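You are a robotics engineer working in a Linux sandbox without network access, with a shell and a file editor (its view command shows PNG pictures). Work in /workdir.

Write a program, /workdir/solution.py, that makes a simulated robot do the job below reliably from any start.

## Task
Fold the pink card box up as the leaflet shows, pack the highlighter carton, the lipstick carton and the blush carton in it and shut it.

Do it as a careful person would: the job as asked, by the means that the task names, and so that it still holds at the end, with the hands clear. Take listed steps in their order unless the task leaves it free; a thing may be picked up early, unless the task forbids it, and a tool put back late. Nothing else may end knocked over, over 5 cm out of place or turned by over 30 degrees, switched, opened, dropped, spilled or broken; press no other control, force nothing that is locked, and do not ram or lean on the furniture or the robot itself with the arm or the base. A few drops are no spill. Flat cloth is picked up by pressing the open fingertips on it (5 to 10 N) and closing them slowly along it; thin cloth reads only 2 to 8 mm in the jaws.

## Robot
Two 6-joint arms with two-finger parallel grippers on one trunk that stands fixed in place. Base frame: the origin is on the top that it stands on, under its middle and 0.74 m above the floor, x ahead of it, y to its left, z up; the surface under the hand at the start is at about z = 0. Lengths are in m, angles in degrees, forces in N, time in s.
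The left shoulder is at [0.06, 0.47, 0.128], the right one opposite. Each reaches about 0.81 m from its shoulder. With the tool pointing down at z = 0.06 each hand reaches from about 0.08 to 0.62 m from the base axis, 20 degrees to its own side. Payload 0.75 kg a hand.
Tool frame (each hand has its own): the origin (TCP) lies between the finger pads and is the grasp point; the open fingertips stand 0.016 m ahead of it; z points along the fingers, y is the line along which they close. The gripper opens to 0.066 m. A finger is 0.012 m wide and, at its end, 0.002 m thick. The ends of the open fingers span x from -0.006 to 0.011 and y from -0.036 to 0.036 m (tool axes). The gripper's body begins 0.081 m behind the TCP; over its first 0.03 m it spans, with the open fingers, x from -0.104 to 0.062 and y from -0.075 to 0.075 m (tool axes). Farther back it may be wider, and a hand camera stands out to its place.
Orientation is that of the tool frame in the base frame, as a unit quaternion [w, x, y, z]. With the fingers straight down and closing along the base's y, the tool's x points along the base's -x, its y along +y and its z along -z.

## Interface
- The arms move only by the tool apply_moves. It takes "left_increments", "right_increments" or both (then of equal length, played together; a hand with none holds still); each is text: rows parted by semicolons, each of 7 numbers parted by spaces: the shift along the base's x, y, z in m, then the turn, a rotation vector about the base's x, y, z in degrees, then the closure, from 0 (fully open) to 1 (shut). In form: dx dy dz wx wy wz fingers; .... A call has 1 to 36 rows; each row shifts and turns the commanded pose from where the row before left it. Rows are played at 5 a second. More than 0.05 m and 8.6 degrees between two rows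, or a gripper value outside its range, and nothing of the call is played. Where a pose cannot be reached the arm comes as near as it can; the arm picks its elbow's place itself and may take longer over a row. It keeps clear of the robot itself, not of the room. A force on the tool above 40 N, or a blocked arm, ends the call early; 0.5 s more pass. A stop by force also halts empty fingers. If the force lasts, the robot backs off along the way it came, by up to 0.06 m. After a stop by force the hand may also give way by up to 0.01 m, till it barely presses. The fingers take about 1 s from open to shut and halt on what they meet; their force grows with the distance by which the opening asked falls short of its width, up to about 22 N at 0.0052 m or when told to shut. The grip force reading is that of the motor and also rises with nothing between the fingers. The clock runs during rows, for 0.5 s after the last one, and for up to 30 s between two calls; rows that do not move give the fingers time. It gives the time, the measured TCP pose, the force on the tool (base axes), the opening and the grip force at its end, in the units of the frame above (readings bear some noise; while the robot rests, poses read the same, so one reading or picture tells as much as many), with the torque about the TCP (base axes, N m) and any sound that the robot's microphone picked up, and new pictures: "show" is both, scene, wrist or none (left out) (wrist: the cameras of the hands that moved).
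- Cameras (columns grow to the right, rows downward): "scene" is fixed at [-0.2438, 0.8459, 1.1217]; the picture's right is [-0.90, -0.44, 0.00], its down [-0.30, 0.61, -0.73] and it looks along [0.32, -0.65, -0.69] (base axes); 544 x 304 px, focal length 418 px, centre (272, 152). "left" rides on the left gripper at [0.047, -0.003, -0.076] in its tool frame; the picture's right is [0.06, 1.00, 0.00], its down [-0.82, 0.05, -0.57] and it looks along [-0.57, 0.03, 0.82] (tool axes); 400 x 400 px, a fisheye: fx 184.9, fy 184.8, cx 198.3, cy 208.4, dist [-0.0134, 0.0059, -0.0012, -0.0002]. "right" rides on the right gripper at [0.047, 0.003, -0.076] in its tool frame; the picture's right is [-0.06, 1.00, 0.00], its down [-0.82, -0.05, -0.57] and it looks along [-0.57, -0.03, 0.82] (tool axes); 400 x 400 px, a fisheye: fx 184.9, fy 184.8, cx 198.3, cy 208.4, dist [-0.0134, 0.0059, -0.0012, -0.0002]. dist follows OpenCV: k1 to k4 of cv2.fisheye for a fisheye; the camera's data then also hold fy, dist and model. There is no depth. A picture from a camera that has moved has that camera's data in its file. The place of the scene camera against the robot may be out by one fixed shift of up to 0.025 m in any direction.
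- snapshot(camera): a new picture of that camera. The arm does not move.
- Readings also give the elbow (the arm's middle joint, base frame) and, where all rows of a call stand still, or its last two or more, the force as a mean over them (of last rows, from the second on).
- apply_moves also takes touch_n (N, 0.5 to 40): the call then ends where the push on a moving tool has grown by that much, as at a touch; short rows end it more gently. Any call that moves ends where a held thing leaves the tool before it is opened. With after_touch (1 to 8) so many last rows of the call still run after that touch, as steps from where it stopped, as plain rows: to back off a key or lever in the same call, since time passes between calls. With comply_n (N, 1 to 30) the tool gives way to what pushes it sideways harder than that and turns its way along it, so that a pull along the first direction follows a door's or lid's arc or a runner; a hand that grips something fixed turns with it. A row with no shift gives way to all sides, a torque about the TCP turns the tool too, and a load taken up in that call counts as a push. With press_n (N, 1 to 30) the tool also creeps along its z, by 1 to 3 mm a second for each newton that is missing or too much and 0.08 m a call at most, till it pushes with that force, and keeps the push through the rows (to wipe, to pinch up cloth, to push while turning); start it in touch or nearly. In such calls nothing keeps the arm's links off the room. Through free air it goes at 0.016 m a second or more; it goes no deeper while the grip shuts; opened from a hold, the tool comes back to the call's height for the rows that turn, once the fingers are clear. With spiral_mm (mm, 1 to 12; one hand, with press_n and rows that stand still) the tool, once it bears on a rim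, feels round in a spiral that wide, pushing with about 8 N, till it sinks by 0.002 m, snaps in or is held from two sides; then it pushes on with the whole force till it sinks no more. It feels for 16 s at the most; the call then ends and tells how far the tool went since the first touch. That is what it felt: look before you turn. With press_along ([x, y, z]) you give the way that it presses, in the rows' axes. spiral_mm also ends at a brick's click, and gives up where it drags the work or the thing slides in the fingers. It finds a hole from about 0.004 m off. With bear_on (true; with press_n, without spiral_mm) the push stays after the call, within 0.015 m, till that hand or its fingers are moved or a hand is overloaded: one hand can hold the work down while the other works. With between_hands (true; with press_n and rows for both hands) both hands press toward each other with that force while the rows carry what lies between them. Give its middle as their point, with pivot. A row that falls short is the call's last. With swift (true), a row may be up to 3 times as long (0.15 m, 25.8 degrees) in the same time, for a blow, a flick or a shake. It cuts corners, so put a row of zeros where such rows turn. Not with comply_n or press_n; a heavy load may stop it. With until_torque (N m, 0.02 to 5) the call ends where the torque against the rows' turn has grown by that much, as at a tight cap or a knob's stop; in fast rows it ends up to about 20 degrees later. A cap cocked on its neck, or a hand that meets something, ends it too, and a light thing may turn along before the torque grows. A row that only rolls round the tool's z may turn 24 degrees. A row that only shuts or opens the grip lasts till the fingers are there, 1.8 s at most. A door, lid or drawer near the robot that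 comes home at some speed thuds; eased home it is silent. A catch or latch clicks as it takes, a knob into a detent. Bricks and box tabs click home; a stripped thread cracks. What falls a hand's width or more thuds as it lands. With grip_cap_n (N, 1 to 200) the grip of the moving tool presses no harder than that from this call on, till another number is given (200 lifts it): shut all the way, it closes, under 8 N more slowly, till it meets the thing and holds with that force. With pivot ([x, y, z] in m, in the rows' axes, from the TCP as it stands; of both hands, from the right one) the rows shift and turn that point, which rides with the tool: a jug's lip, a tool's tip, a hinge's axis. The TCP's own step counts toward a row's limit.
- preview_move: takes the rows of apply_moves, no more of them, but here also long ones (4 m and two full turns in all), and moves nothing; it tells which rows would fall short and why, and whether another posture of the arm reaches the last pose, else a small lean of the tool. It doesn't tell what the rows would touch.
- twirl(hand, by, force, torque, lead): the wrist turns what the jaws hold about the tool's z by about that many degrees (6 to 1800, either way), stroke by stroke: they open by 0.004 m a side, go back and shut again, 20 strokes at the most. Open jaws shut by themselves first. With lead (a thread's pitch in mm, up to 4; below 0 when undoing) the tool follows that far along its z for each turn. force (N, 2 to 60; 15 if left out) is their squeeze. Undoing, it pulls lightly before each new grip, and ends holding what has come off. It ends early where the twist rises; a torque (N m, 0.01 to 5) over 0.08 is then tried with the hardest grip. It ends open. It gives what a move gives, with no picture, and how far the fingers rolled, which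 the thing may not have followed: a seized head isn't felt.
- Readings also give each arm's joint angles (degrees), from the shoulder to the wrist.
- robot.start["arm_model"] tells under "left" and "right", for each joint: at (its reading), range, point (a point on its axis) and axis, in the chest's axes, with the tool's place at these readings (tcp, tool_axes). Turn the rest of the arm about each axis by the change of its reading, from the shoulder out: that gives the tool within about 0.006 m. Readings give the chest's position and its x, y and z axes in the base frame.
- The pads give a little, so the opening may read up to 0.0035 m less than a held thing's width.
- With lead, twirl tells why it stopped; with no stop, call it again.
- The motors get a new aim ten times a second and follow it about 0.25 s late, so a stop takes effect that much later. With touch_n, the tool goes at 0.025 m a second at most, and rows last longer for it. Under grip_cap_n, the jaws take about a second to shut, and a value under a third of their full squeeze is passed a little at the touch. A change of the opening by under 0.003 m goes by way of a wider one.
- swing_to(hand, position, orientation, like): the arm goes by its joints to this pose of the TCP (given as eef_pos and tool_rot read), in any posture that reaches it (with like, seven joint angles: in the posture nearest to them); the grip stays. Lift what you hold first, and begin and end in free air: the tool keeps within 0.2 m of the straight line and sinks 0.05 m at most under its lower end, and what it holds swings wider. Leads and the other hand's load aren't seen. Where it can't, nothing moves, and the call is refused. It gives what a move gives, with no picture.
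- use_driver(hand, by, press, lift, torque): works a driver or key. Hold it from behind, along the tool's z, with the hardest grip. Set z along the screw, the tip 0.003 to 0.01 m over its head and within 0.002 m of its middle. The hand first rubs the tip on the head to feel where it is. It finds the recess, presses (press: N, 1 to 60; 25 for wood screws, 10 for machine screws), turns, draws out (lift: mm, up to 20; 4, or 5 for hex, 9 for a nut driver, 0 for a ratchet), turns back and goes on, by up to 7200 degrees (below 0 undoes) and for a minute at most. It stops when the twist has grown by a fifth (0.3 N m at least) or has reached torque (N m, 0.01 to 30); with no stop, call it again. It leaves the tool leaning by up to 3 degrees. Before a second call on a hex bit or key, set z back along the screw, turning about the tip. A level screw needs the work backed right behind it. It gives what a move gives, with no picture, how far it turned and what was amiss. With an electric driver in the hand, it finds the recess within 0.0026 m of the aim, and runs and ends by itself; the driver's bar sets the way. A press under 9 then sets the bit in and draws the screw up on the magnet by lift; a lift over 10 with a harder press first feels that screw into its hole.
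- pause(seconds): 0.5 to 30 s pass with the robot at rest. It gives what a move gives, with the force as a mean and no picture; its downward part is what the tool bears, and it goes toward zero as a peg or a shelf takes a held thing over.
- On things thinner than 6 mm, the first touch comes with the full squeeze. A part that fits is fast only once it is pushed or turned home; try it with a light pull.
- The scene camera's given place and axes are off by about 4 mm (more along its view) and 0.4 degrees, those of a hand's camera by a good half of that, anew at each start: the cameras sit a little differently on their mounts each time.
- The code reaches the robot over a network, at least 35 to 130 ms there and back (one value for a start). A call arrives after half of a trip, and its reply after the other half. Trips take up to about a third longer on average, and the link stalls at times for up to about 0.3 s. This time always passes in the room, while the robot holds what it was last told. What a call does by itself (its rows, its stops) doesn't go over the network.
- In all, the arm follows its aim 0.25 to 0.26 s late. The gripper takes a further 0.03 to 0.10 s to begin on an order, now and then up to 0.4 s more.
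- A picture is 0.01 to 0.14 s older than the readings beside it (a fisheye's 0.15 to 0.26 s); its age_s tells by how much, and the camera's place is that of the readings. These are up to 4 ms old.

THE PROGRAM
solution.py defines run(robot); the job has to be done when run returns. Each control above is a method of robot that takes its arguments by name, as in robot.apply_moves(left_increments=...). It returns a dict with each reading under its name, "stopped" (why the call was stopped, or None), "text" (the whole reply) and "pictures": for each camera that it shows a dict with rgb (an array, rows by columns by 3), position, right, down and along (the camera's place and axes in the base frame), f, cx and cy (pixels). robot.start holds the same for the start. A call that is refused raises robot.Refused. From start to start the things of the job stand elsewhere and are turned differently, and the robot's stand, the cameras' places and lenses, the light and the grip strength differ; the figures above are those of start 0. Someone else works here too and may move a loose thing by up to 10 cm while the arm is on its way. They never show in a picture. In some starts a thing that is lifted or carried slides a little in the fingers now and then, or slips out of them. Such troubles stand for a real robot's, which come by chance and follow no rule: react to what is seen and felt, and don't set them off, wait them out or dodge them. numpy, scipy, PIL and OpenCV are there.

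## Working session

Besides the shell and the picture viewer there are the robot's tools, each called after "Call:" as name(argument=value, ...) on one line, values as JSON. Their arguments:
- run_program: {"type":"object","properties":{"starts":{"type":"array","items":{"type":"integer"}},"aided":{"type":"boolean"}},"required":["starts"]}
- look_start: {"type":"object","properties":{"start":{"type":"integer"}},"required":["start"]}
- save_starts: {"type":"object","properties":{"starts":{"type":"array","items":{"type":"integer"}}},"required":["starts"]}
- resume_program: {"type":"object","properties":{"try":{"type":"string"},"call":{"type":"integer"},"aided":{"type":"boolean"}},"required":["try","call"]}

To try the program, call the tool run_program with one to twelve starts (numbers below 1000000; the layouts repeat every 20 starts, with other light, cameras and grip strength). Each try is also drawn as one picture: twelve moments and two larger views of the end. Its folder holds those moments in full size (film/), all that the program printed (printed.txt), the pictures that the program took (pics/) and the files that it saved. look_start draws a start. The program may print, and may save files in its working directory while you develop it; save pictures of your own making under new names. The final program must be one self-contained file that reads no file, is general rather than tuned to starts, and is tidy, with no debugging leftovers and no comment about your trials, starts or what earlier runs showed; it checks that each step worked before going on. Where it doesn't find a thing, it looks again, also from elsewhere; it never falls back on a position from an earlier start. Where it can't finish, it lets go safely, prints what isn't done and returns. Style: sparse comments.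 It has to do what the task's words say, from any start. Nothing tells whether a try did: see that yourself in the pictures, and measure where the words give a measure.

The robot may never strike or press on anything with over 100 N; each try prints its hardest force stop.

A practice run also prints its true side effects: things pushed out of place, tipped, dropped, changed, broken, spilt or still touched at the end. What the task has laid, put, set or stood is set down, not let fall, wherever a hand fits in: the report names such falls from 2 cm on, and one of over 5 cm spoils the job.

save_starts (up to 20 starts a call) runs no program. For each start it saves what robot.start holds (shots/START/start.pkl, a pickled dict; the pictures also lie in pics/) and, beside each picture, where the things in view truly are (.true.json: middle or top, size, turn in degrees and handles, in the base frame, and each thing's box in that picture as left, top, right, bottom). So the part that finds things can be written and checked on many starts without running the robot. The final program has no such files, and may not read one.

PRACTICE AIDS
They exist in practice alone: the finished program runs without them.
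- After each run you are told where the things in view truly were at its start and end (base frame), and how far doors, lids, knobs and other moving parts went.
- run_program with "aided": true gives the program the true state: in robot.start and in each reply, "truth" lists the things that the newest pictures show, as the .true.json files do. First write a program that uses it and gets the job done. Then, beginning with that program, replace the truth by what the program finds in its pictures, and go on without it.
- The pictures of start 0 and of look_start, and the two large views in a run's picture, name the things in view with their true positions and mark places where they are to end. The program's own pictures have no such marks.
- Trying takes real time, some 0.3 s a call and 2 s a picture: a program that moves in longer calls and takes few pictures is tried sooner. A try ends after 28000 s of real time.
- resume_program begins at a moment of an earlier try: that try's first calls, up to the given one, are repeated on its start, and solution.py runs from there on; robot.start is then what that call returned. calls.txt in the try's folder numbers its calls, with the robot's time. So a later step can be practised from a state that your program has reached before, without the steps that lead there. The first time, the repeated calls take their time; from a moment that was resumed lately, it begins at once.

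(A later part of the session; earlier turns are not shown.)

Call:
run_program(starts=[204,205,207,210,212,214,216,218,219,220,221,229], aided=true)

```text
start 204: the program ran to its end; ended at 950 s after 372 calls; force stops 0; side effects: none; picture: runs/045_start204/film.png
truly, at the start (base frame, m): pink card box middle [0.164, -0.012, 0.001], turned -99.0 degrees; highlighter carton middle [0.029, -0.322, 0.017], turned -84.0 degrees; pink card box inside top [0.166, -0.013, 0.003], turned -99.0 degrees; lipstick carton middle [0.117, -0.322, 0.019], turned -95.0 degrees; blush carton middle [0.205, -0.322, 0.017], turned -98.0 degrees; white wash cloth middle [0.305, -0.492, 0.019], its own corners [[0.377, -0.445, 0.003], [0.37, -0.555, 0.003], [0.236, -0.451, 0.003], [0.378, -0.417, 0.013]], 36% lying open; narrow work board middle [0.117, -0.322, 0.004], turned -90.0 degrees; pink card box right lid wing middle [0.328, -0.147, 0.001], turned to 0.0 degrees (shut 90.0, open 0.0); pink card box right back ear middle [0.236, -0.143, 0.001], turned to 0.0 degrees (shut 90.0, open 0.0); box leaflet middle [0.597, -0.09, 0.133], turned -87.0 degrees; pink card box right side middle [0.146, -0.128, 0.001], turned to -0.0 degrees (shut 90.0, open 0.0); lilac tray middle [0.44, -0.755, 0.018], turned -90.0 degrees; pink card box lid flap middle [0.424, -0.054, 0.001], turned to 0.0 degrees (shut 90.0, open 0.0); pink card box lid middle [0.342, -0.041, 0.001], turned to -0.0 degrees (shut 90.0, open 0.0)
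truly, at the end (base frame, m): pink card box inside top [0.247, 0.025, 0.003], turned -10.0 degrees; narrow work board middle [0.117, -0.322, 0.004], turned -90.0 degrees; pink card box back wall middle [0.258, 0.089, 0.028], turned to 87.6 degrees (shut 90.0, open 0.0); pink card box wall top middle [0.236, -0.039, 0.054], turned to 83.8 degrees (shut 90.0, open 0.0); white wash cloth middle [0.305, -0.492, 0.019], its own corners [[0.377, -0.445, 0.003], [0.37, -0.555, 0.003], [0.236, -0.451, 0.003], [0.378, -0.417, 0.013]], 36% lying open; pink card box lid middle [0.248, 0.03, 0.054], turned to 91.8 degrees (shut 90.0, open 0.0); pink card box front wall middle [0.235, -0.041, 0.028], turned to 89.5 degrees (shut 90.0, open 0.0); pink card box lid flap middle [0.237, -0.032, 0.033], turned to 88.0 degrees (shut 90.0, open 0.0); pink card box inner wall middle [0.236, -0.035, 0.029], turned to 95.4 degrees (shut 90.0, open 0.0); pink card box left lid wing middle [0.161, 0.041, 0.035], turned to 89.3 degrees (shut 90.0, open 0.0); pink card box left side middle [0.157, 0.039, 0.028], turned to 90.1 degrees (shut 90.0, open 0.0); pink card box right side middle [0.337, 0.008, 0.028], turned to 89.6 degrees (shut 90.0, open 0.0); box leaflet middle [0.597, -0.09, 0.133], turned -87.0 degrees
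truly, parts that move: pink card box right lid wing turns from 90 (shut) to 0 (open) degrees: 0 at the start, 0 to 169.5 on the way, 88.4 at the end; pink card box right back ear turns from 90 (shut) to 0 (open) degrees: 0 at the start, -80.4 to 162.7 on the way, 89.5 at the end; pink card box right side turns from 90 (shut) to 0 (open) degrees: -0 at the start, -0 to 163.3 on the way, 89.6 at the end; pink card box lid flap turns from 90 (shut) to 0 (open) degrees: 0 at the start, 0 to 101.7 on the way, 88 at the end; pink card box lid turns from 90 (shut) to 0 (open) degrees: -0 at the start, -2.1 to 91.8 on the way, 91.8 at the end; pink card box back wall turns from 90 (shut) to 0 (open) degrees: -0 at the start, -1.2 to 87.6 on the way, 87.6 at the end; pink card box right front ear turns from 90 (shut) to 0 (open) degrees: -0 at the start, -79.3 to 163.6 on the way, 89.6 at the end; pink card box front wall turns from 90 (shut) to 0 (open) degrees: -0 at the start, -0.1 to 90.5 on the way, 89.5 at the end

start 205: the program ran to its end; ended at 956 s after 380 calls; force stops 0; side effects: none; picture: runs/045_start205/film.png
truly, at the start (base frame, m): pink card box middle [0.19, -0.044, 0.001], turned -112.0 degrees; highlighter carton middle [0.047, -0.306, 0.017], turned -84.0 degrees; pink card box inside top [0.191, -0.045, 0.003], turned -112.0 degrees; lipstick carton middle [0.135, -0.306, 0.019], turned -95.0 degrees; blush carton middle [0.223, -0.307, 0.017], turned -98.0 degrees; white wash cloth middle [0.305, -0.492, 0.019], its own corners [[0.378, -0.444, 0.003], [0.371, -0.555, 0.003], [0.236, -0.451, 0.003], [0.378, -0.417, 0.013]], 36% lying open; pink card box right lid wing middle [0.318, -0.213, 0.001], turned to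 0.0 degrees (shut 90.0, open 0.0); narrow work board middle [0.135, -0.306, 0.004], turned -90.0 degrees; lilac tray middle [0.44, -0.755, 0.018], turned -90.0 degrees; pink card box right back ear middle [0.229, -0.188, 0.001], turned to 0.0 degrees (shut 90.0, open 0.0)
truly, at the end (base frame, m): pink card box inside top [0.237, 0.022, 0.003], turned -10.0 degrees; narrow work board middle [0.135, -0.306, 0.004], turned -90.0 degrees; pink card box back wall middle [0.248, 0.086, 0.028], turned to 87.7 degrees (shut 90.0, open 0.0); pink card box wall top middle [0.226, -0.042, 0.054], turned to 83.9 degrees (shut 90.0, open 0.0); white wash cloth middle [0.305, -0.492, 0.019], its own corners [[0.378, -0.444, 0.003], [0.371, -0.555, 0.003], [0.236, -0.451, 0.003], [0.378, -0.417, 0.013]], 36% lying open; pink card box lid middle [0.238, 0.027, 0.053], turned to 93.2 degrees (shut 90.0, open 0.0); pink card box front wall middle [0.226, -0.044, 0.028], turned to 89.5 degrees (shut 90.0, open 0.0); pink card box inner wall middle [0.227, -0.038, 0.029], turned to 95.3 degrees (shut 90.0, open 0.0); pink card box lid flap middle [0.228, -0.034, 0.03], turned to 86.6 degrees (shut 90.0, open 0.0); pink card box left lid wing middle [0.152, 0.039, 0.033], turned to 89.6 degrees (shut 90.0, open 0.0); pink card box left side middle [0.147, 0.036, 0.028], turned to 89.9 degrees (shut 90.0, open 0.0); pink card box right side middle [0.327, 0.005, 0.028], turned to 89.5 degrees (shut 90.0, open 0.0); box leaflet middle [0.613, -0.126, 0.133], turned -91.0 degrees
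truly, parts that move: pink card box right lid wing turns from 90 (shut) to 0 (open) degrees: 0 at the start, 0 to 172 on the way, 89.7 at the end; pink card box right back ear turns from 90 (shut) to 0 (open) degrees: 0 at the start, -80.4 to 162.5 on the way, 89.5 at the end; pink card box left front ear turns from 90 (shut) to 0 (open) degrees: -0 at the start, -79.7 to 161.9 on the way, 89.6 at the end; pink card box left side turns from 90 (shut) to 0 (open) degrees: -0 at the start, -0 to 163.5 on the way, 89.9 at the end; pink card box left back ear turns from 90 (shut) to 0 (open) degrees: 0 at the start, -80.4 to 161.6 on the way, 89.5 at the end; pink card box left lid wing turns from 90 (shut) to 0 (open) degrees: 0 at the start, 0 to 172 on the way, 89.6 at the end; pink card box front wall turns from 90 (shut) to 0 (open) degrees: -0 at the start, -0.1 to 90.5 on the way, 89.5 at the end; pink card box wall top turns from 90 (shut) to 0 (open) degrees: -0 at the start, -0 to 98.4 on the way, 83.9 at the end

start 207: the program ran to its end; ended at 941 s after 366 calls; force stops 0; side effects: none; picture: runs/045_start207/film.png
truly, at the start (base frame, m): pink card box middle [0.16, -0.064, 0.001], turned -104.0 degrees; highlighter carton middle [0.029, -0.314, 0.017], turned -88.0 degrees; pink card box inside top [0.162, -0.064, 0.003], turned -104.0 degrees; lipstick carton middle [0.117, -0.32, 0.019], turned -99.0 degrees; blush carton middle [0.205, -0.326, 0.017], turned -102.0 degrees; white wash cloth middle [0.305, -0.492, 0.019], its own corners [[0.377, -0.445, 0.003], [0.37, -0.555, 0.003], [0.236, -0.451, 0.003], [0.378, -0.417, 0.013]], 36% lying open; narrow work board middle [0.117, -0.32, 0.004], turned -94.0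 degrees; pink card box right lid wing middle [0.311, -0.212, 0.001], turned to 0.0 degrees (shut 90.0, open 0.0); pink card box right back ear middle [0.22, -0.2, 0.001], turned to 0.0 degrees (shut 90.0, open 0.0); white tray middle [0.125, -0.712, 0.018], turned -90.0 degrees; lilac tray middle [0.44, -0.755, 0.018], turned -90.0 degrees; pink card box right side middle [0.131, -0.178, 0.001], turned to -0.0 degrees (shut 90.0, open 0.0)
truly, at the end (base frame, m): pink card box inside top [0.239, 0.025, 0.003], turned -10.0 degrees; narrow work board middle [0.117, -0.32, 0.004], turned -94.0 degrees; pink card box back wall middle [0.251, 0.089, 0.028], turned to 87.6 degrees (shut 90.0, open 0.0); white wash cloth middle [0.305, -0.492, 0.019], its own corners [[0.377, -0.445, 0.003], [0.37, -0.555, 0.003], [0.236, -0.451, 0.003], [0.378, -0.417, 0.013]], 36% lying open; pink card box wall top middle [0.228, -0.039, 0.054], turned to 84.5 degrees (shut 90.0, open 0.0); pink card box lid middle [0.24, 0.029, 0.054], turned to 92.2 degrees (shut 90.0, open 0.0); pink card box front wall middle [0.228, -0.042, 0.028], turned to 89.5 degrees (shut 90.0, open 0.0); pink card box inner wall middle [0.229, -0.036, 0.028], turned to 94.7 degrees (shut 90.0, open 0.0); pink card box lid flap middle [0.229, -0.032, 0.032], turned to 87.6 degrees (shut 90.0, open 0.0); pink card box left lid wing middle [0.154, 0.042, 0.034], turned to 89.7 degrees (shut 90.0, open 0.0); pink card box left side middle [0.149, 0.039, 0.028], turned to 90.1 degrees (shut 90.0, open 0.0); pink card box right side middle [0.329, 0.007, 0.028], turned to 89.9 degrees (shut 90.0, open 0.0); box leaflet middle [0.582, -0.026, 0.133], turned -91.0 degrees
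truly, parts that move: pink card box right lid wing turns from 90 (shut) to 0 (open) degrees: 0 at the start, 0 to 172 on the way, 90.6 at the end; pink card box right back ear turns from 90 (shut) to 0 (open) degrees: 0 at the start, -80.3 to 161.9 on the way, 89.5 at the end; pink card box right side turns from 90 (shut) to 0 (open) degrees: -0 at the start, -0 to 163.7 on the way, 89.9 at the end; pink card box lid turns from 90 (shut) to 0 (open) degrees: -0 at the start, -6.7 to 92.2 on the way, 92.2 at the end; pink card box back wall turns from 90 (shut) to 0 (open) degrees: -0 at the start, -1.2 to 87.6 on the way, 87.6 at the end; pink card box lid flap turns from 90 (shut) to 0 (open) degrees: 0 at the start, 0 to 105 on the way, 87.6 at the end; pink card box right front ear turns from 90 (shut) to 0 (open) degrees: -0 at the start, -80.2 to 162.8 on the way, 89.6 at the end; pink card box left lid wing turns from 90 (shut) to 0 (open) degrees: 0 at the start, 0 to 172 on the way, 89.7 at the end

start 210: the program ran to its end; ended at 959 s after 378 calls; force stops 0; side effects: none; picture: runs/045_start210/film.png
truly, at the start (base frame, m): pink card box middle [0.186, -0.053, 0.001], turned -65.0 degrees; highlighter carton middle [0.291, -0.328, 0.017], turned 97.0 degrees; pink card box inside top [0.187, -0.052, 0.003], turned -65.0 degrees; lipstick carton middle [0.203, -0.33, 0.019], turned 86.0 degrees; blush carton middle [0.115, -0.332, 0.017], turned 83.0 degrees; pink card box back wall middle [0.269, -0.013, 0.001], turned to -0.0 degrees (shut 90.0, open 0.0); pink card box lid middle [0.348, 0.024, 0.001], turned to -0.0 degrees (shut 90.0, open 0.0); pink card box right back ear middle [0.319, -0.12, 0.001], turned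 to 0.0 degrees (shut 90.0, open 0.0); pink card box right lid wing middle [0.397, -0.071, 0.001], turned to 0.0 degrees (shut 90.0, open 0.0); pink card box left back ear middle [0.218, 0.093, 0.001], turned to 0.0 degrees (shut 90.0, open 0.0); pink card box left lid wing middle [0.305, 0.122, 0.001], turned to 0.0 degrees (shut 90.0, open 0.0); pink card box lid flap middle [0.423, 0.06, 0.001], turned to 0.0 degrees (shut 90.0, open 0.0); pink card box right side middle [0.236, -0.159, 0.001], turned to -0.0 degrees (shut 90.0, open 0.0); pink card box left side middle [0.136, 0.054, 0.001], turned to -0.0 degrees (shut 90.0, open 0.0); pink card box front wall middle [0.103, -0.092, 0.001], turned to -0.0 degrees (shut 90.0, open 0.0); pink card box right front ear middle [0.153, -0.198, 0.001], turned to -0.0 degrees (shut 90.0, open 0.0)
truly, at the end (base frame, m): pink card box inside top [0.237, 0.02, 0.003], turned -10.0 degrees; narrow work board middle [0.203, -0.33, 0.004], turned 91.0 degrees; pink card box back wall middle [0.249, 0.084, 0.028], turned to 87.7 degrees (shut 90.0, open 0.0); white wash cloth middle [0.305, -0.492, 0.019], its own corners [[0.378, -0.444, 0.003], [0.371, -0.555, 0.003], [0.236, -0.451, 0.003], [0.378, -0.417, 0.013]], 36% lying open; pink card box wall top middle [0.225, -0.043, 0.054], turned to 83.7 degrees (shut 90.0, open 0.0); pink card box lid middle [0.238, 0.025, 0.053], turned to 92.9 degrees (shut 90.0, open 0.0); pink card box front wall middle [0.225, -0.046, 0.028], turned to 89.5 degrees (shut 90.0, open 0.0); pink card box inner wall middle [0.226, -0.04, 0.029], turned to 95.5 degrees (shut 90.0, open 0.0); pink card box lid flap middle [0.227, -0.036, 0.03], turned to 86.9 degrees (shut 90.0, open 0.0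); pink card box left lid wing middle [0.152, 0.038, 0.033], turned to 89.4 degrees (shut 90.0, open 0.0); pink card box left side middle [0.147, 0.035, 0.028], turned to 90.0 degrees (shut 90.0, open 0.0); pink card box right side middle [0.327, 0.002, 0.028], turned to 89.4 degrees (shut 90.0, open 0.0); box leaflet middle [0.589, -0.044, 0.133], turned -96.0 degrees
truly, parts that move: pink card box back wall turns from 90 (shut) to 0 (open) degrees: -0 at the start, -1.2 to 87.7 on the way, 87.7 at the end; pink card box lid turns from 90 (shut) to 0 (open) degrees: -0 at the start, -5.4 to 92.9 on the way, 92.9 at the end; pink card box right back ear turns from 90 (shut) to 0 (open) degrees: 0 at the start, -80.4 to 161.5 on the way, 89.5 at the end; pink card box right lid wing turns from 90 (shut) to 0 (open) degrees: 0 at the start, 0 to 172 on the way, 89.1 at the end; pink card box left back ear turns from 90 (shut) to 0 (open) degrees: 0 at the start, -80.4 to 161.6 on the way, 89.5 at the end; pink card box left lid wing turns from 90 (shut) to 0 (open) degrees: 0 at the start, 0 to 171.8 on the way, 89.4 at the end; pink card box lid flap turns from 90 (shut) to 0 (open) degrees: 0 at the start, 0 to 102.5 on the way, 86.9 at the end; pink card box right side turns from 90 (shut) to 0 (open) degrees: -0 at the start, -0 to 163.5 on the way, 89.4 at the end

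start 212: the program ran to its end; ended at 990 s after 397 calls; force stops 0; side effects: none; picture: runs/045_start212/film.png
truly, at the start (base frame, m): pink card box middle [0.168, -0.041, 0.001], turned -66.0 degrees; highlighter carton middle [0.028, -0.312, 0.017], turned -84.0 degrees; pink card box inside top [0.17, -0.04, 0.003], turned -66.0 degrees; lipstick carton middle [0.116, -0.311, 0.019], turned -95.0 degrees; blush carton middle [0.204, -0.311, 0.017], turned -98.0 degrees; white wash cloth middle [0.305, -0.492, 0.019], its own corners [[0.378, -0.444, 0.003], [0.371, -0.555, 0.003], [0.236, -0.451, 0.003], [0.378, -0.417, 0.013]], 36% lying open; narrow work board middle [0.116, -0.311, 0.004], turned -90.0 degrees; pink card box left lid wing middle [0.293, 0.13, 0.001], turned to 0.0 degrees (shut 90.0, open 0.0); pink card box right side middle [0.215, -0.149, 0.001], turned to -0.0 degrees (shut 90.0, open 0.0); pink card box right front ear middle [0.131, -0.185, 0.001], turned to -0.0 degrees (shut 90.0, open 0.0); pink card box right back ear middle [0.299, -0.112, 0.001], turned to 0.0 degrees (shut 90.0, open 0.0)
truly, at the end (base frame, m): pink card box inside top [0.245, 0.02, 0.003], turned -10.0 degrees; narrow work board middle [0.116, -0.311, 0.004], turned -90.0 degrees; pink card box back wall middle [0.256, 0.085, 0.028], turned to 87.6 degrees (shut 90.0, open 0.0); pink card box wall top middle [0.233, -0.043, 0.054], turned to 84.4 degrees (shut 90.0, open 0.0); white wash cloth middle [0.305, -0.492, 0.019], its own corners [[0.378, -0.444, 0.003], [0.371, -0.555, 0.003], [0.236, -0.451, 0.003], [0.378, -0.417, 0.013]], 36% lying open; pink card box lid middle [0.245, 0.025, 0.054], turned to 92.4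 degrees (shut 90.0, open 0.0); pink card box front wall middle [0.233, -0.046, 0.028], turned to 89.5 degrees (shut 90.0, open 0.0); pink card box inner wall middle [0.234, -0.04, 0.028], turned to 94.7 degrees (shut 90.0, open 0.0); pink card box lid flap middle [0.235, -0.036, 0.032], turned to 87.4 degrees (shut 90.0, open 0.0); pink card box left lid wing middle [0.159, 0.038, 0.034], turned to 89.1 degrees (shut 90.0, open 0.0); pink card box left side middle [0.155, 0.035, 0.028], turned to 90.0 degrees (shut 90.0, open 0.0); pink card box right side middle [0.334, 0.003, 0.028], turned to 89.6 degrees (shut 90.0, open 0.0); box leaflet middle [0.605, -0.036, 0.133], turned -92.0 degrees
truly, parts that move: pink card box left lid wing turns from 90 (shut) to 0 (open) degrees: 0 at the start, 0 to 171.7 on the way, 89.1 at the end; pink card box right side turns from 90 (shut) to 0 (open) degrees: -0 at the start, -0 to 163.6 on the way, 89.6 at the end; pink card box right front ear turns from 90 (shut) to 0 (open) degrees: -0 at the start, -80.1 to 163.1 on the way, 89.6 at the end; pink card box right back ear turns from 90 (shut) to 0 (open) degrees: 0 at the start, -80.4 to 163.2 on the way, 89.5 at the end; pink card box right lid wing turns from 90 (shut) to 0 (open) degrees: 0 at the start, 0 to 172 on the way, 89.6 at the end; pink card box front wall turns from 90 (shut) to 0 (open) degrees: -0 at the start, -0.1 to 90.5 on the way, 89.5 at the end; pink card box back wall turns from 90 (shut) to 0 (open) degrees: -0 at the start, -1.2 to 87.6 on the way, 87.6 at the end; pink card box wall top turns from 90 (shut) to 0 (open) degrees: -0 at the start, -0 to 98.2 on the way, 84.4 at the end

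start 214: the program ran to its end; ended at 977 s after 382 calls; force stops 0; side effects: none; picture: runs/045_start214/film.png
truly, at the start (base frame, m): pink card box middle [0.155, 0.01, 0.001], turned -113.0 degrees; highlighter carton middle [0.027, -0.253, 0.017], turned -83.0 degrees; pink card box inside top [0.156, 0.009, 0.003], turned -113.0 degrees; lipstick carton middle [0.115, -0.252, 0.019], turned -94.0 degrees; blush carton middle [0.203, -0.25, 0.017], turned -97.0 degrees; pink card box back wall middle [0.239, -0.027, 0.001], turned to -0.0 degrees (shut 90.0, open 0.0); pink card box lid middle [0.319, -0.062, 0.001], turned to -0.0 degrees (shut 90.0, open 0.0); pink card box left lid wing middle [0.365, 0.035, 0.001], turned to 0.0 degrees (shut 90.0, open 0.0); pink card box left back ear middle [0.285, 0.081, 0.001], turned to 0.0 degrees (shut 90.0, open 0.0); white wash cloth middle [0.305, -0.442, 0.019], its own corners [[0.377, -0.395, 0.003], [0.37, -0.505, 0.003], [0.236, -0.401, 0.003], [0.378, -0.367, 0.013]], 36% lying open; pink card box lid flap middle [0.396, -0.095, 0.001], turned to 0.0 degrees (shut 90.0, open 0.0); pink card box right lid wing middle [0.28, -0.161, 0.001], turned to 0.0 degrees (shut 90.0, open 0.0); pink card box right back ear middle [0.192, -0.134, 0.001], turned to 0.0 degrees (shut 90.0, open 0.0); pink card box left side middle [0.202, 0.118, 0.001], turned to -0.0 degrees (shut 90.0, open 0.0); pink card box right side middle [0.108, -0.098, 0.001], turned to -0.0 degrees (shut 90.0, open 0.0); pink card box front wall middle [0.07, 0.046, 0.001], turned to -0.0 degrees (shut 90.0, open 0.0)
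truly, at the end (base frame, m): pink card box inside top [0.245, 0.027, 0.003], turned -9.0 degrees; white wash cloth middle [0.305, -0.442, 0.019], its own corners [[0.377, -0.395, 0.003], [0.37, -0.505, 0.003], [0.236, -0.401, 0.003], [0.378, -0.367, 0.013]], 36% lying open; narrow work board middle [0.115, -0.252, 0.004], turned -89.0 degrees; pink card box back wall middle [0.255, 0.092, 0.028], turned to 87.6 degrees (shut 90.0, open 0.0); pink card box wall top middle [0.234, -0.036, 0.054], turned to 84.0 degrees (shut 90.0, open 0.0); pink card box lid middle [0.245, 0.032, 0.054], turned to 92.1 degrees (shut 90.0, open 0.0); pink card box front wall middle [0.234, -0.039, 0.028], turned to 89.5 degrees (shut 90.0, open 0.0); pink card box inner wall middle [0.235, -0.033, 0.029], turned to 95.2 degrees (shut 90.0, open 0.0); pink card box lid flap middle [0.236, -0.029, 0.032], turned to 87.6 degrees (shut 90.0, open 0.0); pink card box left lid wing middle [0.159, 0.043, 0.034], turned to 89.8 degrees (shut 90.0, open 0.0); pink card box left side middle [0.154, 0.04, 0.028], turned to 89.8 degrees (shut 90.0, open 0.0); pink card box right side middle [0.335, 0.011, 0.028], turned to 89.5 degrees (shut 90.0, open 0.0); box leaflet middle [0.597, 0.027, 0.133], turned -88.0 degrees
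truly, parts that move: pink card box back wall turns from 90 (shut) to 0 (open) degrees: -0 at the start, -1.3 to 87.6 on the way, 87.6 at the end; pink card box lid turns from 90 (shut) to 0 (open) degrees: -0 at the start, -4.8 to 92.1 on the way, 92.1 at the end; pink card box left lid wing turns from 90 (shut) to 0 (open) degrees: 0 at the start, 0 to 171.6 on the way, 89.8 at the end; pink card box left back ear turns from 90 (shut) to 0 (open) degrees: 0 at the start, -80.4 to 162.1 on the way, 89.5 at the end; pink card box lid flap turns from 90 (shut) to 0 (open) degrees: 0 at the start, 0 to 106.7 on the way, 87.6 at the end; pink card box right lid wing turns from 90 (shut) to 0 (open) degrees: 0 at the start, 0 to 172 on the way, 91.1 at the end; pink card box right back ear turns from 90 (shut) to 0 (open) degrees: 0 at the start, -80.4 to 162.1 on the way, 89.5 at the end; pink card box left side turns from 90 (shut) to 0 (open) degrees: -0 at the start, -0 to 163.3 on the way, 89.8 at the end

start 216: the program ran to its end; ended at 926 s after 366 calls; force stops 0; side effects: none; picture: runs/045_start216/film.png
truly, at the start (base frame, m): pink card box middle [0.166, -0.055, 0.001], turned -100.0 degrees; highlighter carton middle [0.082, -0.3, 0.017], turned -82.0 degrees; pink card box inside top [0.167, -0.055, 0.003], turned -100.0 degrees; lipstick carton middle [0.17, -0.296, 0.019], turned -93.0 degrees; blush carton middle [0.258, -0.292, 0.017], turned -96.0 degrees; white wash cloth middle [0.305, -0.492, 0.019], its own corners [[0.378, -0.444, 0.003], [0.371, -0.555, 0.003], [0.236, -0.451, 0.003], [0.378, -0.417, 0.013]], 36% lying open; narrow work board middle [0.17, -0.296, 0.004], turned -88.0 degrees; pink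 card box right lid wing middle [0.326, -0.193, 0.001], turned to 0.0 degrees (shut 90.0, open 0.0); pink card box right back ear middle [0.234, -0.186, 0.001], turned to 0.0 degrees (shut 90.0, open 0.0); pink card box right side middle [0.144, -0.17, 0.001], turned to -0.0 degrees (shut 90.0, open 0.0); pink card box lid middle [0.342, -0.087, 0.001], turned to -0.0 degrees (shut 90.0, open 0.0); pink card box back wall middle [0.256, -0.071, 0.001], turned to -0.0 degrees (shut 90.0, open 0.0); pink card box lid flap middle [0.424, -0.102, 0.001], turned to 0.0 degrees (shut 90.0, open 0.0); pink card box right front ear middle [0.054, -0.154, 0.001], turned to -0.0 degrees (shut 90.0, open 0.0)
truly, at the end (base frame, m): pink card box inside top [0.245, 0.024, 0.003], turned -9.0 degrees; narrow work board middle [0.17, -0.296, 0.004], turned -88.0 degrees; pink card box back wall middle [0.255, 0.088, 0.028], turned to 87.6 degrees (shut 90.0, open 0.0); pink card box wall top middle [0.234, -0.04, 0.054], turned to 83.6 degrees (shut 90.0, open 0.0); white wash cloth middle [0.305, -0.492, 0.019], its own corners [[0.378, -0.444, 0.003], [0.371, -0.555, 0.003], [0.236, -0.451, 0.003], [0.378, -0.417, 0.013]], 36% lying open; pink card box lid middle [0.245, 0.029, 0.055], turned to 91.5 degrees (shut 90.0, open 0.0); pink card box front wall middle [0.234, -0.043, 0.028], turned to 89.5 degrees (shut 90.0, open 0.0); pink card box lid flap middle [0.235, -0.033, 0.034], turned to 88.2 degrees (shut 90.0, open 0.0); pink card box inner wall middle [0.235, -0.037, 0.029], turned to 95.6 degrees (shut 90.0, open 0.0); pink card box left lid wing middle [0.158, 0.039, 0.035], turned to 88.8 degrees (shut 90.0, open 0.0); pink card box left side middle [0.154, 0.037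, 0.028], turned to 90.1 degrees (shut 90.0, open 0.0); pink card box right side middle [0.335, 0.008, 0.028], turned to 89.2 degrees (shut 90.0, open 0.0); box leaflet middle [0.583, -0.066, 0.133], turned -84.0 degrees
truly, parts that move: pink card box right lid wing turns from 90 (shut) to 0 (open) degrees: 0 at the start, 0 to 172 on the way, 90.6 at the end; pink card box right back ear turns from 90 (shut) to 0 (open) degrees: 0 at the start, -80.4 to 162.2 on the way, 89.5 at the end; pink card box right side turns from 90 (shut) to 0 (open) degrees: -0 at the start, -0 to 163 on the way, 89.2 at the end; pink card box lid turns from 90 (shut) to 0 (open) degrees: -0 at the start, -3.5 to 91.5 on the way, 91.5 at the end; pink card box back wall turns from 90 (shut) to 0 (open) degrees: -0 at the start, -1.2 to 87.6 on the way, 87.6 at the end; pink card box lid flap turns from 90 (shut) to 0 (open) degrees: 0 at the start, 0 to 101 on the way, 88.2 at the end; pink card box right front ear turns from 90 (shut) to 0 (open) degrees: -0 at the start, -78.7 to 162.8 on the way, 89.6 at the end; pink card box front wall turns from 90 (shut) to 0 (open) degrees: -0 at the start, -0.1 to 90.5 on the way, 89.5 at the end

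start 218: the program ran to its end; ended at 967 s after 375 calls; force stops 0; side effects: none; picture: runs/045_start218/film.png
truly, at the start (base frame, m): pink card box middle [0.186, 0.026, 0.001], turned -119.0 degrees; highlighter carton middle [0.075, -0.251, 0.017], turned -86.0 degrees; pink card box inside top [0.188, 0.025, 0.003], turned -119.0 degrees; lipstick carton middle [0.163, -0.253, 0.019], turned -97.0 degrees; blush carton middle [0.251, -0.256, 0.017], turned -100.0 degrees; pink card box back wall middle [0.267, -0.019, 0.001], turned to -0.0 degrees (shut 90.0, open 0.0); pink card box lid middle [0.343, -0.061, 0.001], turned to -0.0 degrees (shut 90.0, open 0.0); pink card box left back ear middle [0.323, 0.084, 0.001], turned to 0.0 degrees (shut 90.0, open 0.0); pink card box left lid wing middle [0.398, 0.031, 0.001], turned to 0.0 degrees (shut 90.0, open 0.0); pink card box left side middle [0.243, 0.129, 0.001], turned to -0.0 degrees (shut 90.0, open 0.0); pink card box right back ear middle [0.21, -0.121, 0.001], turned to 0.0 degrees (shut 90.0, open 0.0); pink card box right lid wing middle [0.295, -0.156, 0.001], turned to 0.0 degrees (shut 90.0, open 0.0); pink card box lid flap middle [0.416, -0.101, 0.001], turned to 0.0 degrees (shut 90.0, open 0.0); pink card box right side middle [0.129, -0.077, 0.001], turned to -0.0 degrees (shut 90.0, open 0.0); white wash cloth middle [0.305, -0.442, 0.019], its own corners [[0.377, -0.395, 0.003], [0.37, -0.505, 0.003], [0.236, -0.401, 0.003], [0.378, -0.367, 0.013]], 36% lying open; pink card box front wall middle [0.106, 0.07, 0.001], turned to -0.0 degrees (shut 90.0, open 0.0)
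truly, at the end (base frame, m): pink card box inside top [0.238, 0.025, 0.003], turned -9.0 degrees; narrow work board middle [0.163, -0.253, 0.004], turned -92.0 degrees; white wash cloth middle [0.305, -0.442, 0.019], its own corners [[0.377, -0.395, 0.003], [0.37, -0.505, 0.003], [0.236, -0.401, 0.003], [0.378, -0.367, 0.013]], 36% lying open; pink card box back wall middle [0.248, 0.089, 0.028], turned to 87.7 degrees (shut 90.0, open 0.0); pink card box wall top middle [0.228, -0.039, 0.054], turned to 83.8 degrees (shut 90.0, open 0.0); pink card box lid middle [0.238, 0.029, 0.052], turned to 93.5 degrees (shut 90.0, open 0.0); pink card box front wall middle [0.227, -0.042, 0.028], turned to 89.5 degrees (shut 90.0, open 0.0); pink card box inner wall middle [0.228, -0.036, 0.029], turned to 95.4 degrees (shut 90.0, open 0.0); pink card box lid flap middle [0.229, -0.032, 0.029], turned to 86.3 degrees (shut 90.0, open 0.0); pink card box left lid wing middle [0.152, 0.04, 0.033], turned to 89.3 degrees (shut 90.0, open 0.0); pink card box left side middle [0.147, 0.037, 0.028], turned to 89.9 degrees (shut 90.0, open 0.0); pink card box right side middle [0.328, 0.009, 0.028], turned to 89.5 degrees (shut 90.0, open 0.0); box leaflet middle [0.593, -0.031, 0.133], turned -85.0 degrees
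truly, parts that move: pink card box back wall turns from 90 (shut) to 0 (open) degrees: -0 at the start, -1.3 to 87.7 on the way, 87.7 at the end; pink card box lid turns from 90 (shut) to 0 (open) degrees: -0 at the start, -1.5 to 93.5 on the way, 93.5 at the end; pink card box left back ear turns from 90 (shut) to 0 (open) degrees: 0 at the start, -80.4 to 161.4 on the way, 89.5 at the end; pink card box left lid wing turns from 90 (shut) to 0 (open) degrees: 0 at the start, 0 to 172 on the way, 89.3 at the end; pink card box left side turns from 90 (shut) to 0 (open) degrees: -0 at the start, -0 to 163.5 on the way, 89.9 at the end; pink card box right back ear turns from 90 (shut) to 0 (open) degrees: 0 at the start, -80.4 to 161.4 on the way, 89.5 at the end; pink card box right lid wing turns from 90 (shut) to 0 (open) degrees: 0 at the start, 0 to 172 on the way, 90.3 at the end; pink card box lid flap turns from 90 (shut) to 0 (open) degrees: 0 at the start, 0 to 108.8 on the way, 86.3 at the end

start 219: the program ran to its end; ended at 966 s after 370 calls; force stops 0; side effects: none; picture: runs/045_start219/film.png
truly, at the start (base frame, m): pink card box middle [0.161, -0.035, 0.001], turned -80.0 degrees; highlighter carton middle [0.086, -0.31, 0.017], turned -85.0 degrees; pink card box inside top [0.162, -0.035, 0.003], turned -80.0 degrees; lipstick carton middle [0.174, -0.312, 0.019], turned -96.0 degrees; blush carton middle [0.262, -0.314, 0.017], turned -99.0 degrees; narrow work board middle [0.174, -0.312, 0.004], turned -91.0 degrees; white wash cloth middle [0.305, -0.492, 0.019], its own corners [[0.378, -0.444, 0.003], [0.371, -0.555, 0.003], [0.236, -0.451, 0.003], [0.378, -0.417, 0.013]], 36% lying open; pink card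 box right back ear middle [0.272, -0.134, 0.001], turned to 0.0 degrees (shut 90.0, open 0.0); pink card box right side middle [0.182, -0.151, 0.001], turned to -0.0 degrees (shut 90.0, open 0.0); pink card box right lid wing middle [0.36, -0.107, 0.001], turned to 0.0 degrees (shut 90.0, open 0.0); pink card box right front ear middle [0.091, -0.167, 0.001], turned to -0.0 degrees (shut 90.0, open 0.0); pink card box back wall middle [0.251, -0.018, 0.001], turned to -0.0 degrees (shut 90.0, open 0.0); box leaflet middle [0.585, -0.093, 0.133], turned -83.0 degrees; pink card box lid middle [0.337, -0.003, 0.001], turned to -0.0 degrees (shut 90.0, open 0.0); pink card box front wall middle [0.07, -0.051, 0.001], turned to -0.0 degrees (shut 90.0, open 0.0); pink card box lid flap middle [0.419, 0.012, 0.001], turned to 0.0 degrees (shut 90.0, open 0.0)
truly, at the end (base frame, m): pink card box inside top [0.239, 0.026, 0.003], turned -10.0 degrees; narrow work board middle [0.174, -0.312, 0.004], turned -91.0 degrees; pink card box back wall middle [0.25, 0.091, 0.028], turned to 87.7 degrees (shut 90.0, open 0.0); pink card box wall top middle [0.228, -0.037, 0.054], turned to 83.7 degrees (shut 90.0, open 0.0); white wash cloth middle [0.305, -0.492, 0.019], its own corners [[0.378, -0.444, 0.003], [0.371, -0.555, 0.003], [0.236, -0.451, 0.003], [0.378, -0.417, 0.013]], 36% lying open; pink card box lid middle [0.24, 0.031, 0.053], turned to 93.2 degrees (shut 90.0, open 0.0); pink card box front wall middle [0.228, -0.04, 0.028], turned to 89.5 degrees (shut 90.0, open 0.0); pink card box inner wall middle [0.229, -0.034, 0.029], turned to 95.4 degrees (shut 90.0, open 0.0); pink card box lid flap middle [0.229, -0.03, 0.03], turned to 86.6 degrees (shut 90.0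, open 0.0); pink card box left lid wing middle [0.153, 0.043, 0.033], turned to 89.5 degrees (shut 90.0, open 0.0); pink card box left side middle [0.149, 0.04, 0.028], turned to 90.0 degrees (shut 90.0, open 0.0); pink card box right side middle [0.329, 0.01, 0.028], turned to 89.8 degrees (shut 90.0, open 0.0); box leaflet middle [0.585, -0.093, 0.133], turned -83.0 degrees
truly, parts that move: pink card box right back ear turns from 90 (shut) to 0 (open) degrees: 0 at the start, -80.4 to 161.8 on the way, 89.5 at the end; pink card box right side turns from 90 (shut) to 0 (open) degrees: -0 at the start, -0 to 163.4 on the way, 89.8 at the end; pink card box right lid wing turns from 90 (shut) to 0 (open) degrees: 0 at the start, 0 to 172 on the way, 90.1 at the end; pink card box right front ear turns from 90 (shut) to 0 (open) degrees: -0 at the start, -79.7 to 161.6 on the way, 89.6 at the end; pink card box back wall turns from 90 (shut) to 0 (open) degrees: -0 at the start, -1.3 to 87.7 on the way, 87.7 at the end; pink card box lid turns from 90 (shut) to 0 (open) degrees: -0 at the start, -5 to 93.2 on the way, 93.2 at the end; pink card box front wall turns from 90 (shut) to 0 (open) degrees: -0 at the start, -0.1 to 90.5 on the way, 89.5 at the end; pink card box lid flap turns from 90 (shut) to 0 (open) degrees: 0 at the start, 0 to 103.4 on the way, 86.6 at the end

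start 220: the program ran to its end; ended at 850 s after 323 calls; force stops 0; side effects: none; picture: runs/045_start220/film.png
truly, at the start (base frame, m): pink card box middle [0.155, -0.057, 0.001], turned -113.0 degrees; highlighter carton middle [0.01, -0.301, 0.017], turned -92.0 degrees; pink card box inside top [0.157, -0.058, 0.003], turned -113.0 degrees; lipstick carton middle [0.097, -0.313, 0.019], turned -103.0 degrees; blush carton middle [0.184, -0.325, 0.017], turned -106.0 degrees; white wash cloth middle [0.305, -0.492, 0.019], its own corners [[0.377, -0.445, 0.003], [0.37, -0.555, 0.003], [0.236, -0.451, 0.003], [0.378, -0.417, 0.013]], 36% lying open; pink card box right lid wing middle [0.282, -0.227, 0.001], turned to 0.0 degrees (shut 90.0, open 0.0); narrow work board middle [0.097, -0.313, 0.004], turned -98.0 degrees; pink card box right back ear middle [0.193, -0.201, 0.001], turned to 0.0 degrees (shut 90.0, open 0.0); pink card box lid flap middle [0.397, -0.16, 0.001], turned to 0.0 degrees (shut 90.0, open 0.0); pink card box lid middle [0.32, -0.127, 0.001], turned to -0.0 degrees (shut 90.0, open 0.0); pink card box right side middle [0.109, -0.166, 0.001], turned to -0.0 degrees (shut 90.0, open 0.0); pink card box back wall middle [0.24, -0.093, 0.001], turned to -0.0 degrees (shut 90.0, open 0.0); white tray middle [0.125, -0.712, 0.018], turned -90.0 degrees; pink card box left lid wing middle [0.365, -0.03, 0.001], turned to 0.0 degrees (shut 90.0, open 0.0)
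truly, at the end (base frame, m): pink card box middle [0.243, 0.024, 0.001], turned -9.0 degrees; highlighter carton middle [0.01, -0.301, 0.017], turned -92.0 degrees; pink card box inside top [0.243, 0.025, 0.003], turned -9.0 degrees; lipstick carton middle [0.097, -0.313, 0.019], turned -103.0 degrees; blush carton middle [0.184, -0.325, 0.017], turned -106.0 degrees; pink card box lid flap middle [0.279, 0.24, 0.114], turned to 47.3 degrees (shut 90.0, open 0.0); pink card box lid middle [0.269, 0.184, 0.061], turned to 0.3 degrees (shut 90.0, open 0.0); pink card box left lid wing middle [0.182, 0.191, 0.079], turned to 90.3 degrees (shut 90.0, open 0.0); pink card box right lid wing middle [0.354, 0.163, 0.079], turned to 91.3 degrees (shut 90.0, open 0.0); pink card box back wall middle [0.257, 0.111, 0.015], turned to 31.2 degrees (shut 90.0, open 0.0); narrow work board middle [0.097, -0.313, 0.004], turned -98.0 degrees; pink card box left back ear middle [0.192, 0.097, 0.028], turned to 86.1 degrees (shut 90.0, open 0.0); pink card box right back ear middle [0.316, 0.077, 0.028], turned to 86.1 degrees (shut 90.0, open 0.0); pink card box wall top middle [0.233, -0.039, 0.054], turned to 83.7 degrees (shut 90.0, open 0.0); white wash cloth middle [0.305, -0.492, 0.019], its own corners [[0.377, -0.445, 0.003], [0.37, -0.555, 0.003], [0.236, -0.451, 0.003], [0.378, -0.417, 0.013]], 36% lying open; pink card box front wall middle [0.233, -0.041, 0.028], turned to 89.5 degrees (shut 90.0, open 0.0)
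truly, parts that move: pink card box right lid wing turns from 90 (shut) to 0 (open) degrees: 0 at the start, 0 to 172 on the way, 91.3 at the end; pink card box right back ear turns from 90 (shut) to 0 (open) degrees: 0 at the start, -80.4 to 162 on the way, 86.1 at the end; pink card box lid flap turns from 90 (shut) to 0 (open) degrees: 0 at the start, 0 to 97.3 on the way, 47.3 at the end; pink card box lid turns from 90 (shut) to 0 (open) degrees: -0 at the start, -2.3 to 8.8 on the way, 0.3 at the end; pink card box right side turns from 90 (shut) to 0 (open) degrees: -0 at the start, -0 to 163.1 on the way, 89.3 at the end; pink card box back wall turns from 90 (shut) to 0 (open) degrees: -0 at the start, -1.3 to 84.3 on the way, 31.2 at the end; pink card box left lid wing turns from 90 (shut) to 0 (open) degrees: 0 at the start, 0 to 172 on the way, 90.3 at the end; pink card box right front ear turns from 90 (shut) to 0 (open) degrees: -0 at the start, -78.8 to 163.1 on the way, 89.6 at the end

start 221: the program ran to its end; ended at 917 s after 366 calls; force stops 0; side effects: none; picture: runs/045_start221/film.png
truly, at the start (base frame, m): pink card box middle [0.165, -0.074, 0.001], turned -75.0 degrees; highlighter carton middle [0.281, -0.303, 0.017], turned 101.0 degrees; pink card box inside top [0.167, -0.074, 0.003], turned -75.0 degrees; lipstick carton middle [0.193, -0.311, 0.019], turned 90.0 degrees; blush carton middle [0.106, -0.319, 0.017], turned 87.0 degrees; pink card box lid middle [0.339, -0.028, 0.001], turned to -0.0 degrees (shut 90.0, open 0.0); pink card box back wall middle [0.254, -0.051, 0.001], turned to -0.0 degrees (shut 90.0, open 0.0); pink card box left lid wing middle [0.314, 0.076, 0.001], turned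 to 0.0 degrees (shut 90.0, open 0.0); pink card box left back ear middle [0.223, 0.063, 0.001], turned to 0.0 degrees (shut 90.0, open 0.0); pink card box lid flap middle [0.419, -0.006, 0.001], turned to 0.0 degrees (shut 90.0, open 0.0); pink card box right lid wing middle [0.369, -0.13, 0.001], turned to 0.0 degrees (shut 90.0, open 0.0); pink card box left side middle [0.135, 0.039, 0.001], turned to -0.0 degrees (shut 90.0, open 0.0); pink card box right back ear middle [0.284, -0.164, 0.001], turned to 0.0 degrees (shut 90.0, open 0.0); white wash cloth middle [0.305, -0.492, 0.019], its own corners [[0.378, -0.444, 0.003], [0.371, -0.555, 0.003], [0.236, -0.451, 0.003], [0.378, -0.417, 0.013]], 36% lying open; pink card box right side middle [0.196, -0.188, 0.001], turned to -0.0 degrees (shut 90.0, open 0.0); pink card box front wall middle [0.076, -0.098, 0.001], turned to -0.0 degrees (shut 90.0, open 0.0)
truly, at the end (base frame, m): pink card box inside top [0.238, 0.02, 0.003], turned -10.0 degrees; narrow work board middle [0.193, -0.311, 0.004], turned 95.0 degrees; pink card box back wall middle [0.249, 0.084, 0.028], turned to 87.6 degrees (shut 90.0, open 0.0); pink card box wall top middle [0.227, -0.044, 0.054], turned to 84.4 degrees (shut 90.0, open 0.0); white wash cloth middle [0.305, -0.492, 0.019], its own corners [[0.378, -0.444, 0.003], [0.371, -0.555, 0.003], [0.236, -0.451, 0.003], [0.378, -0.417, 0.013]], 36% lying open; pink card box lid middle [0.239, 0.025, 0.054], turned to 92.3 degrees (shut 90.0, open 0.0); pink card box front wall middle [0.227, -0.046, 0.028], turned to 89.5 degrees (shut 90.0, open 0.0); pink card box inner wall middle [0.228, -0.04, 0.029], turned to 94.8 degrees (shut 90.0, open 0.0); pink card box lid flap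 middle [0.228, -0.036, 0.032], turned to 87.5 degrees (shut 90.0, open 0.0); pink card box left lid wing middle [0.152, 0.037, 0.034], turned to 88.4 degrees (shut 90.0, open 0.0); pink card box left side middle [0.148, 0.034, 0.028], turned to 89.6 degrees (shut 90.0, open 0.0); pink card box right side middle [0.328, 0.003, 0.028], turned to 89.5 degrees (shut 90.0, open 0.0); box leaflet middle [0.589, 0.019, 0.133], turned -94.0 degrees
truly, parts that move: pink card box lid turns from 90 (shut) to 0 (open) degrees: -0 at the start, -6.6 to 92.3 on the way, 92.3 at the end; pink card box back wall turns from 90 (shut) to 0 (open) degrees: -0 at the start, -1.2 to 87.6 on the way, 87.6 at the end; pink card box left lid wing turns from 90 (shut) to 0 (open) degrees: 0 at the start, 0 to 169.7 on the way, 88.4 at the end; pink card box left back ear turns from 90 (shut) to 0 (open) degrees: 0 at the start, -80.4 to 162.1 on the way, 89.5 at the end; pink card box lid flap turns from 90 (shut) to 0 (open) degrees: 0 at the start, 0 to 103.9 on the way, 87.5 at the end; pink card box right lid wing turns from 90 (shut) to 0 (open) degrees: 0 at the start, 0 to 172 on the way, 89.7 at the end; pink card box left side turns from 90 (shut) to 0 (open) degrees: -0 at the start, -0 to 163.4 on the way, 89.6 at the end; pink card box right back ear turns from 90 (shut) to 0 (open) degrees: 0 at the start, -80.4 to 162.2 on the way, 89.5 at the end

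start 229: the program ran to its end; ended at 958 s after 375 calls; force stops 0; side effects: none; picture: runs/045_start229/film.png
truly, at the start (base frame, m): pink card box middle [0.143, 0.039, 0.001], turned -102.0 degrees; highlighter carton middle [0.057, -0.247, 0.017], turned -88.0 degrees; pink card box inside top [0.145, 0.039, 0.003], turned -102.0 degrees; lipstick carton middle [0.145, -0.253, 0.019], turned -99.0 degrees; blush carton middle [0.233, -0.259, 0.017], turned -102.0 degrees; pink card box lid middle [0.319, 0.001, 0.001], turned to -0.0 degrees (shut 90.0, open 0.0); pink card box back wall middle [0.233, 0.019, 0.001], turned to -0.0 degrees (shut 90.0, open 0.0); pink card box right lid wing middle [0.299, -0.104, 0.001], turned to 0.0 degrees (shut 90.0, open 0.0); pink card box lid flap middle [0.4, -0.017, 0.001], turned to 0.0 degrees (shut 90.0, open 0.0); pink card box right back ear middle [0.208, -0.095, 0.001], turned to 0.0 degrees (shut 90.0, open 0.0); pink card box left lid wing middle [0.344, 0.105, 0.001], turned to 0.0 degrees (shut 90.0, open 0.0); pink card box left back ear middle [0.257, 0.134, 0.001], turned to 0.0 degrees (shut 90.0, open 0.0); white wash cloth middle [0.305, -0.442, 0.019], its own corners [[0.377, -0.395, 0.003], [0.37, -0.505, 0.003], [0.236, -0.401, 0.003], [0.378, -0.367, 0.013]], 36% lying open; pink card box right side middle [0.118, -0.076, 0.001], turned to -0.0 degrees (shut 90.0, open 0.0); pink card box left side middle [0.168, 0.154, 0.001], turned to -0.0 degrees (shut 90.0, open 0.0); box leaflet middle [0.581, -0.01, 0.133], turned -84.0 degrees
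truly, at the end (base frame, m): pink card box inside top [0.241, 0.027, 0.003], turned -9.0 degrees; narrow work board middle [0.145, -0.253, 0.004], turned -94.0 degrees; white wash cloth middle [0.305, -0.442, 0.019], its own corners [[0.377, -0.395, 0.003], [0.37, -0.505, 0.003], [0.236, -0.401, 0.003], [0.378, -0.367, 0.013]], 36% lying open; pink card box back wall middle [0.251, 0.091, 0.028], turned to 87.7 degrees (shut 90.0, open 0.0); pink card box wall top middle [0.23, -0.037, 0.054], turned to 83.5 degrees (shut 90.0, open 0.0); pink card box lid middle [0.241, 0.032, 0.052], turned to 94.0 degrees (shut 90.0, open 0.0); pink card box front wall middle [0.23, -0.039, 0.028], turned to 89.5 degrees (shut 90.0, open 0.0); pink card box inner wall middle [0.231, -0.033, 0.029], turned to 95.6 degrees (shut 90.0, open 0.0); pink card box left lid wing middle [0.154, 0.043, 0.032], turned to 88.9 degrees (shut 90.0, open 0.0); pink card box left side middle [0.15, 0.04, 0.028], turned to 90.5 degrees (shut 90.0, open 0.0); pink card box right side middle [0.331, 0.011, 0.028], turned to 89.5 degrees (shut 90.0, open 0.0); box leaflet middle [0.581, -0.01, 0.133], turned -84.0 degrees
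truly, parts that move: pink card box lid turns from 90 (shut) to 0 (open) degrees: -0 at the start, -0.5 to 94 on the way, 94 at the end; pink card box back wall turns from 90 (shut) to 0 (open) degrees: -0 at the start, -1.2 to 87.7 on the way, 87.7 at the end; pink card box right lid wing turns from 90 (shut) to 0 (open) degrees: 0 at the start, 0 to 172 on the way, 90.1 at the end; pink card box lid flap turns from 90 (shut) to 0 (open) degrees: 0 at the start, 0 to 102.6 on the way, 85.8 at the end; pink card box right back ear turns from 90 (shut) to 0 (open) degrees: 0 at the start, -80.4 to 161.9 on the way, 89.5 at the end; pink card box left lid wing turns from 90 (shut) to 0 (open) degrees: 0 at the start, 0 to 169.6 on the way, 88.9 at the end; pink card box left back ear turns from 90 (shut) to 0 (open) degrees: 0 at the start, -80.3 to 162.6 on the way, 89.5 at the end; pink card box right side turns from 90 (shut) to 0 (open) degrees: -0 at the start, -0 to 163.4 on the way, 89.5 at the end
```

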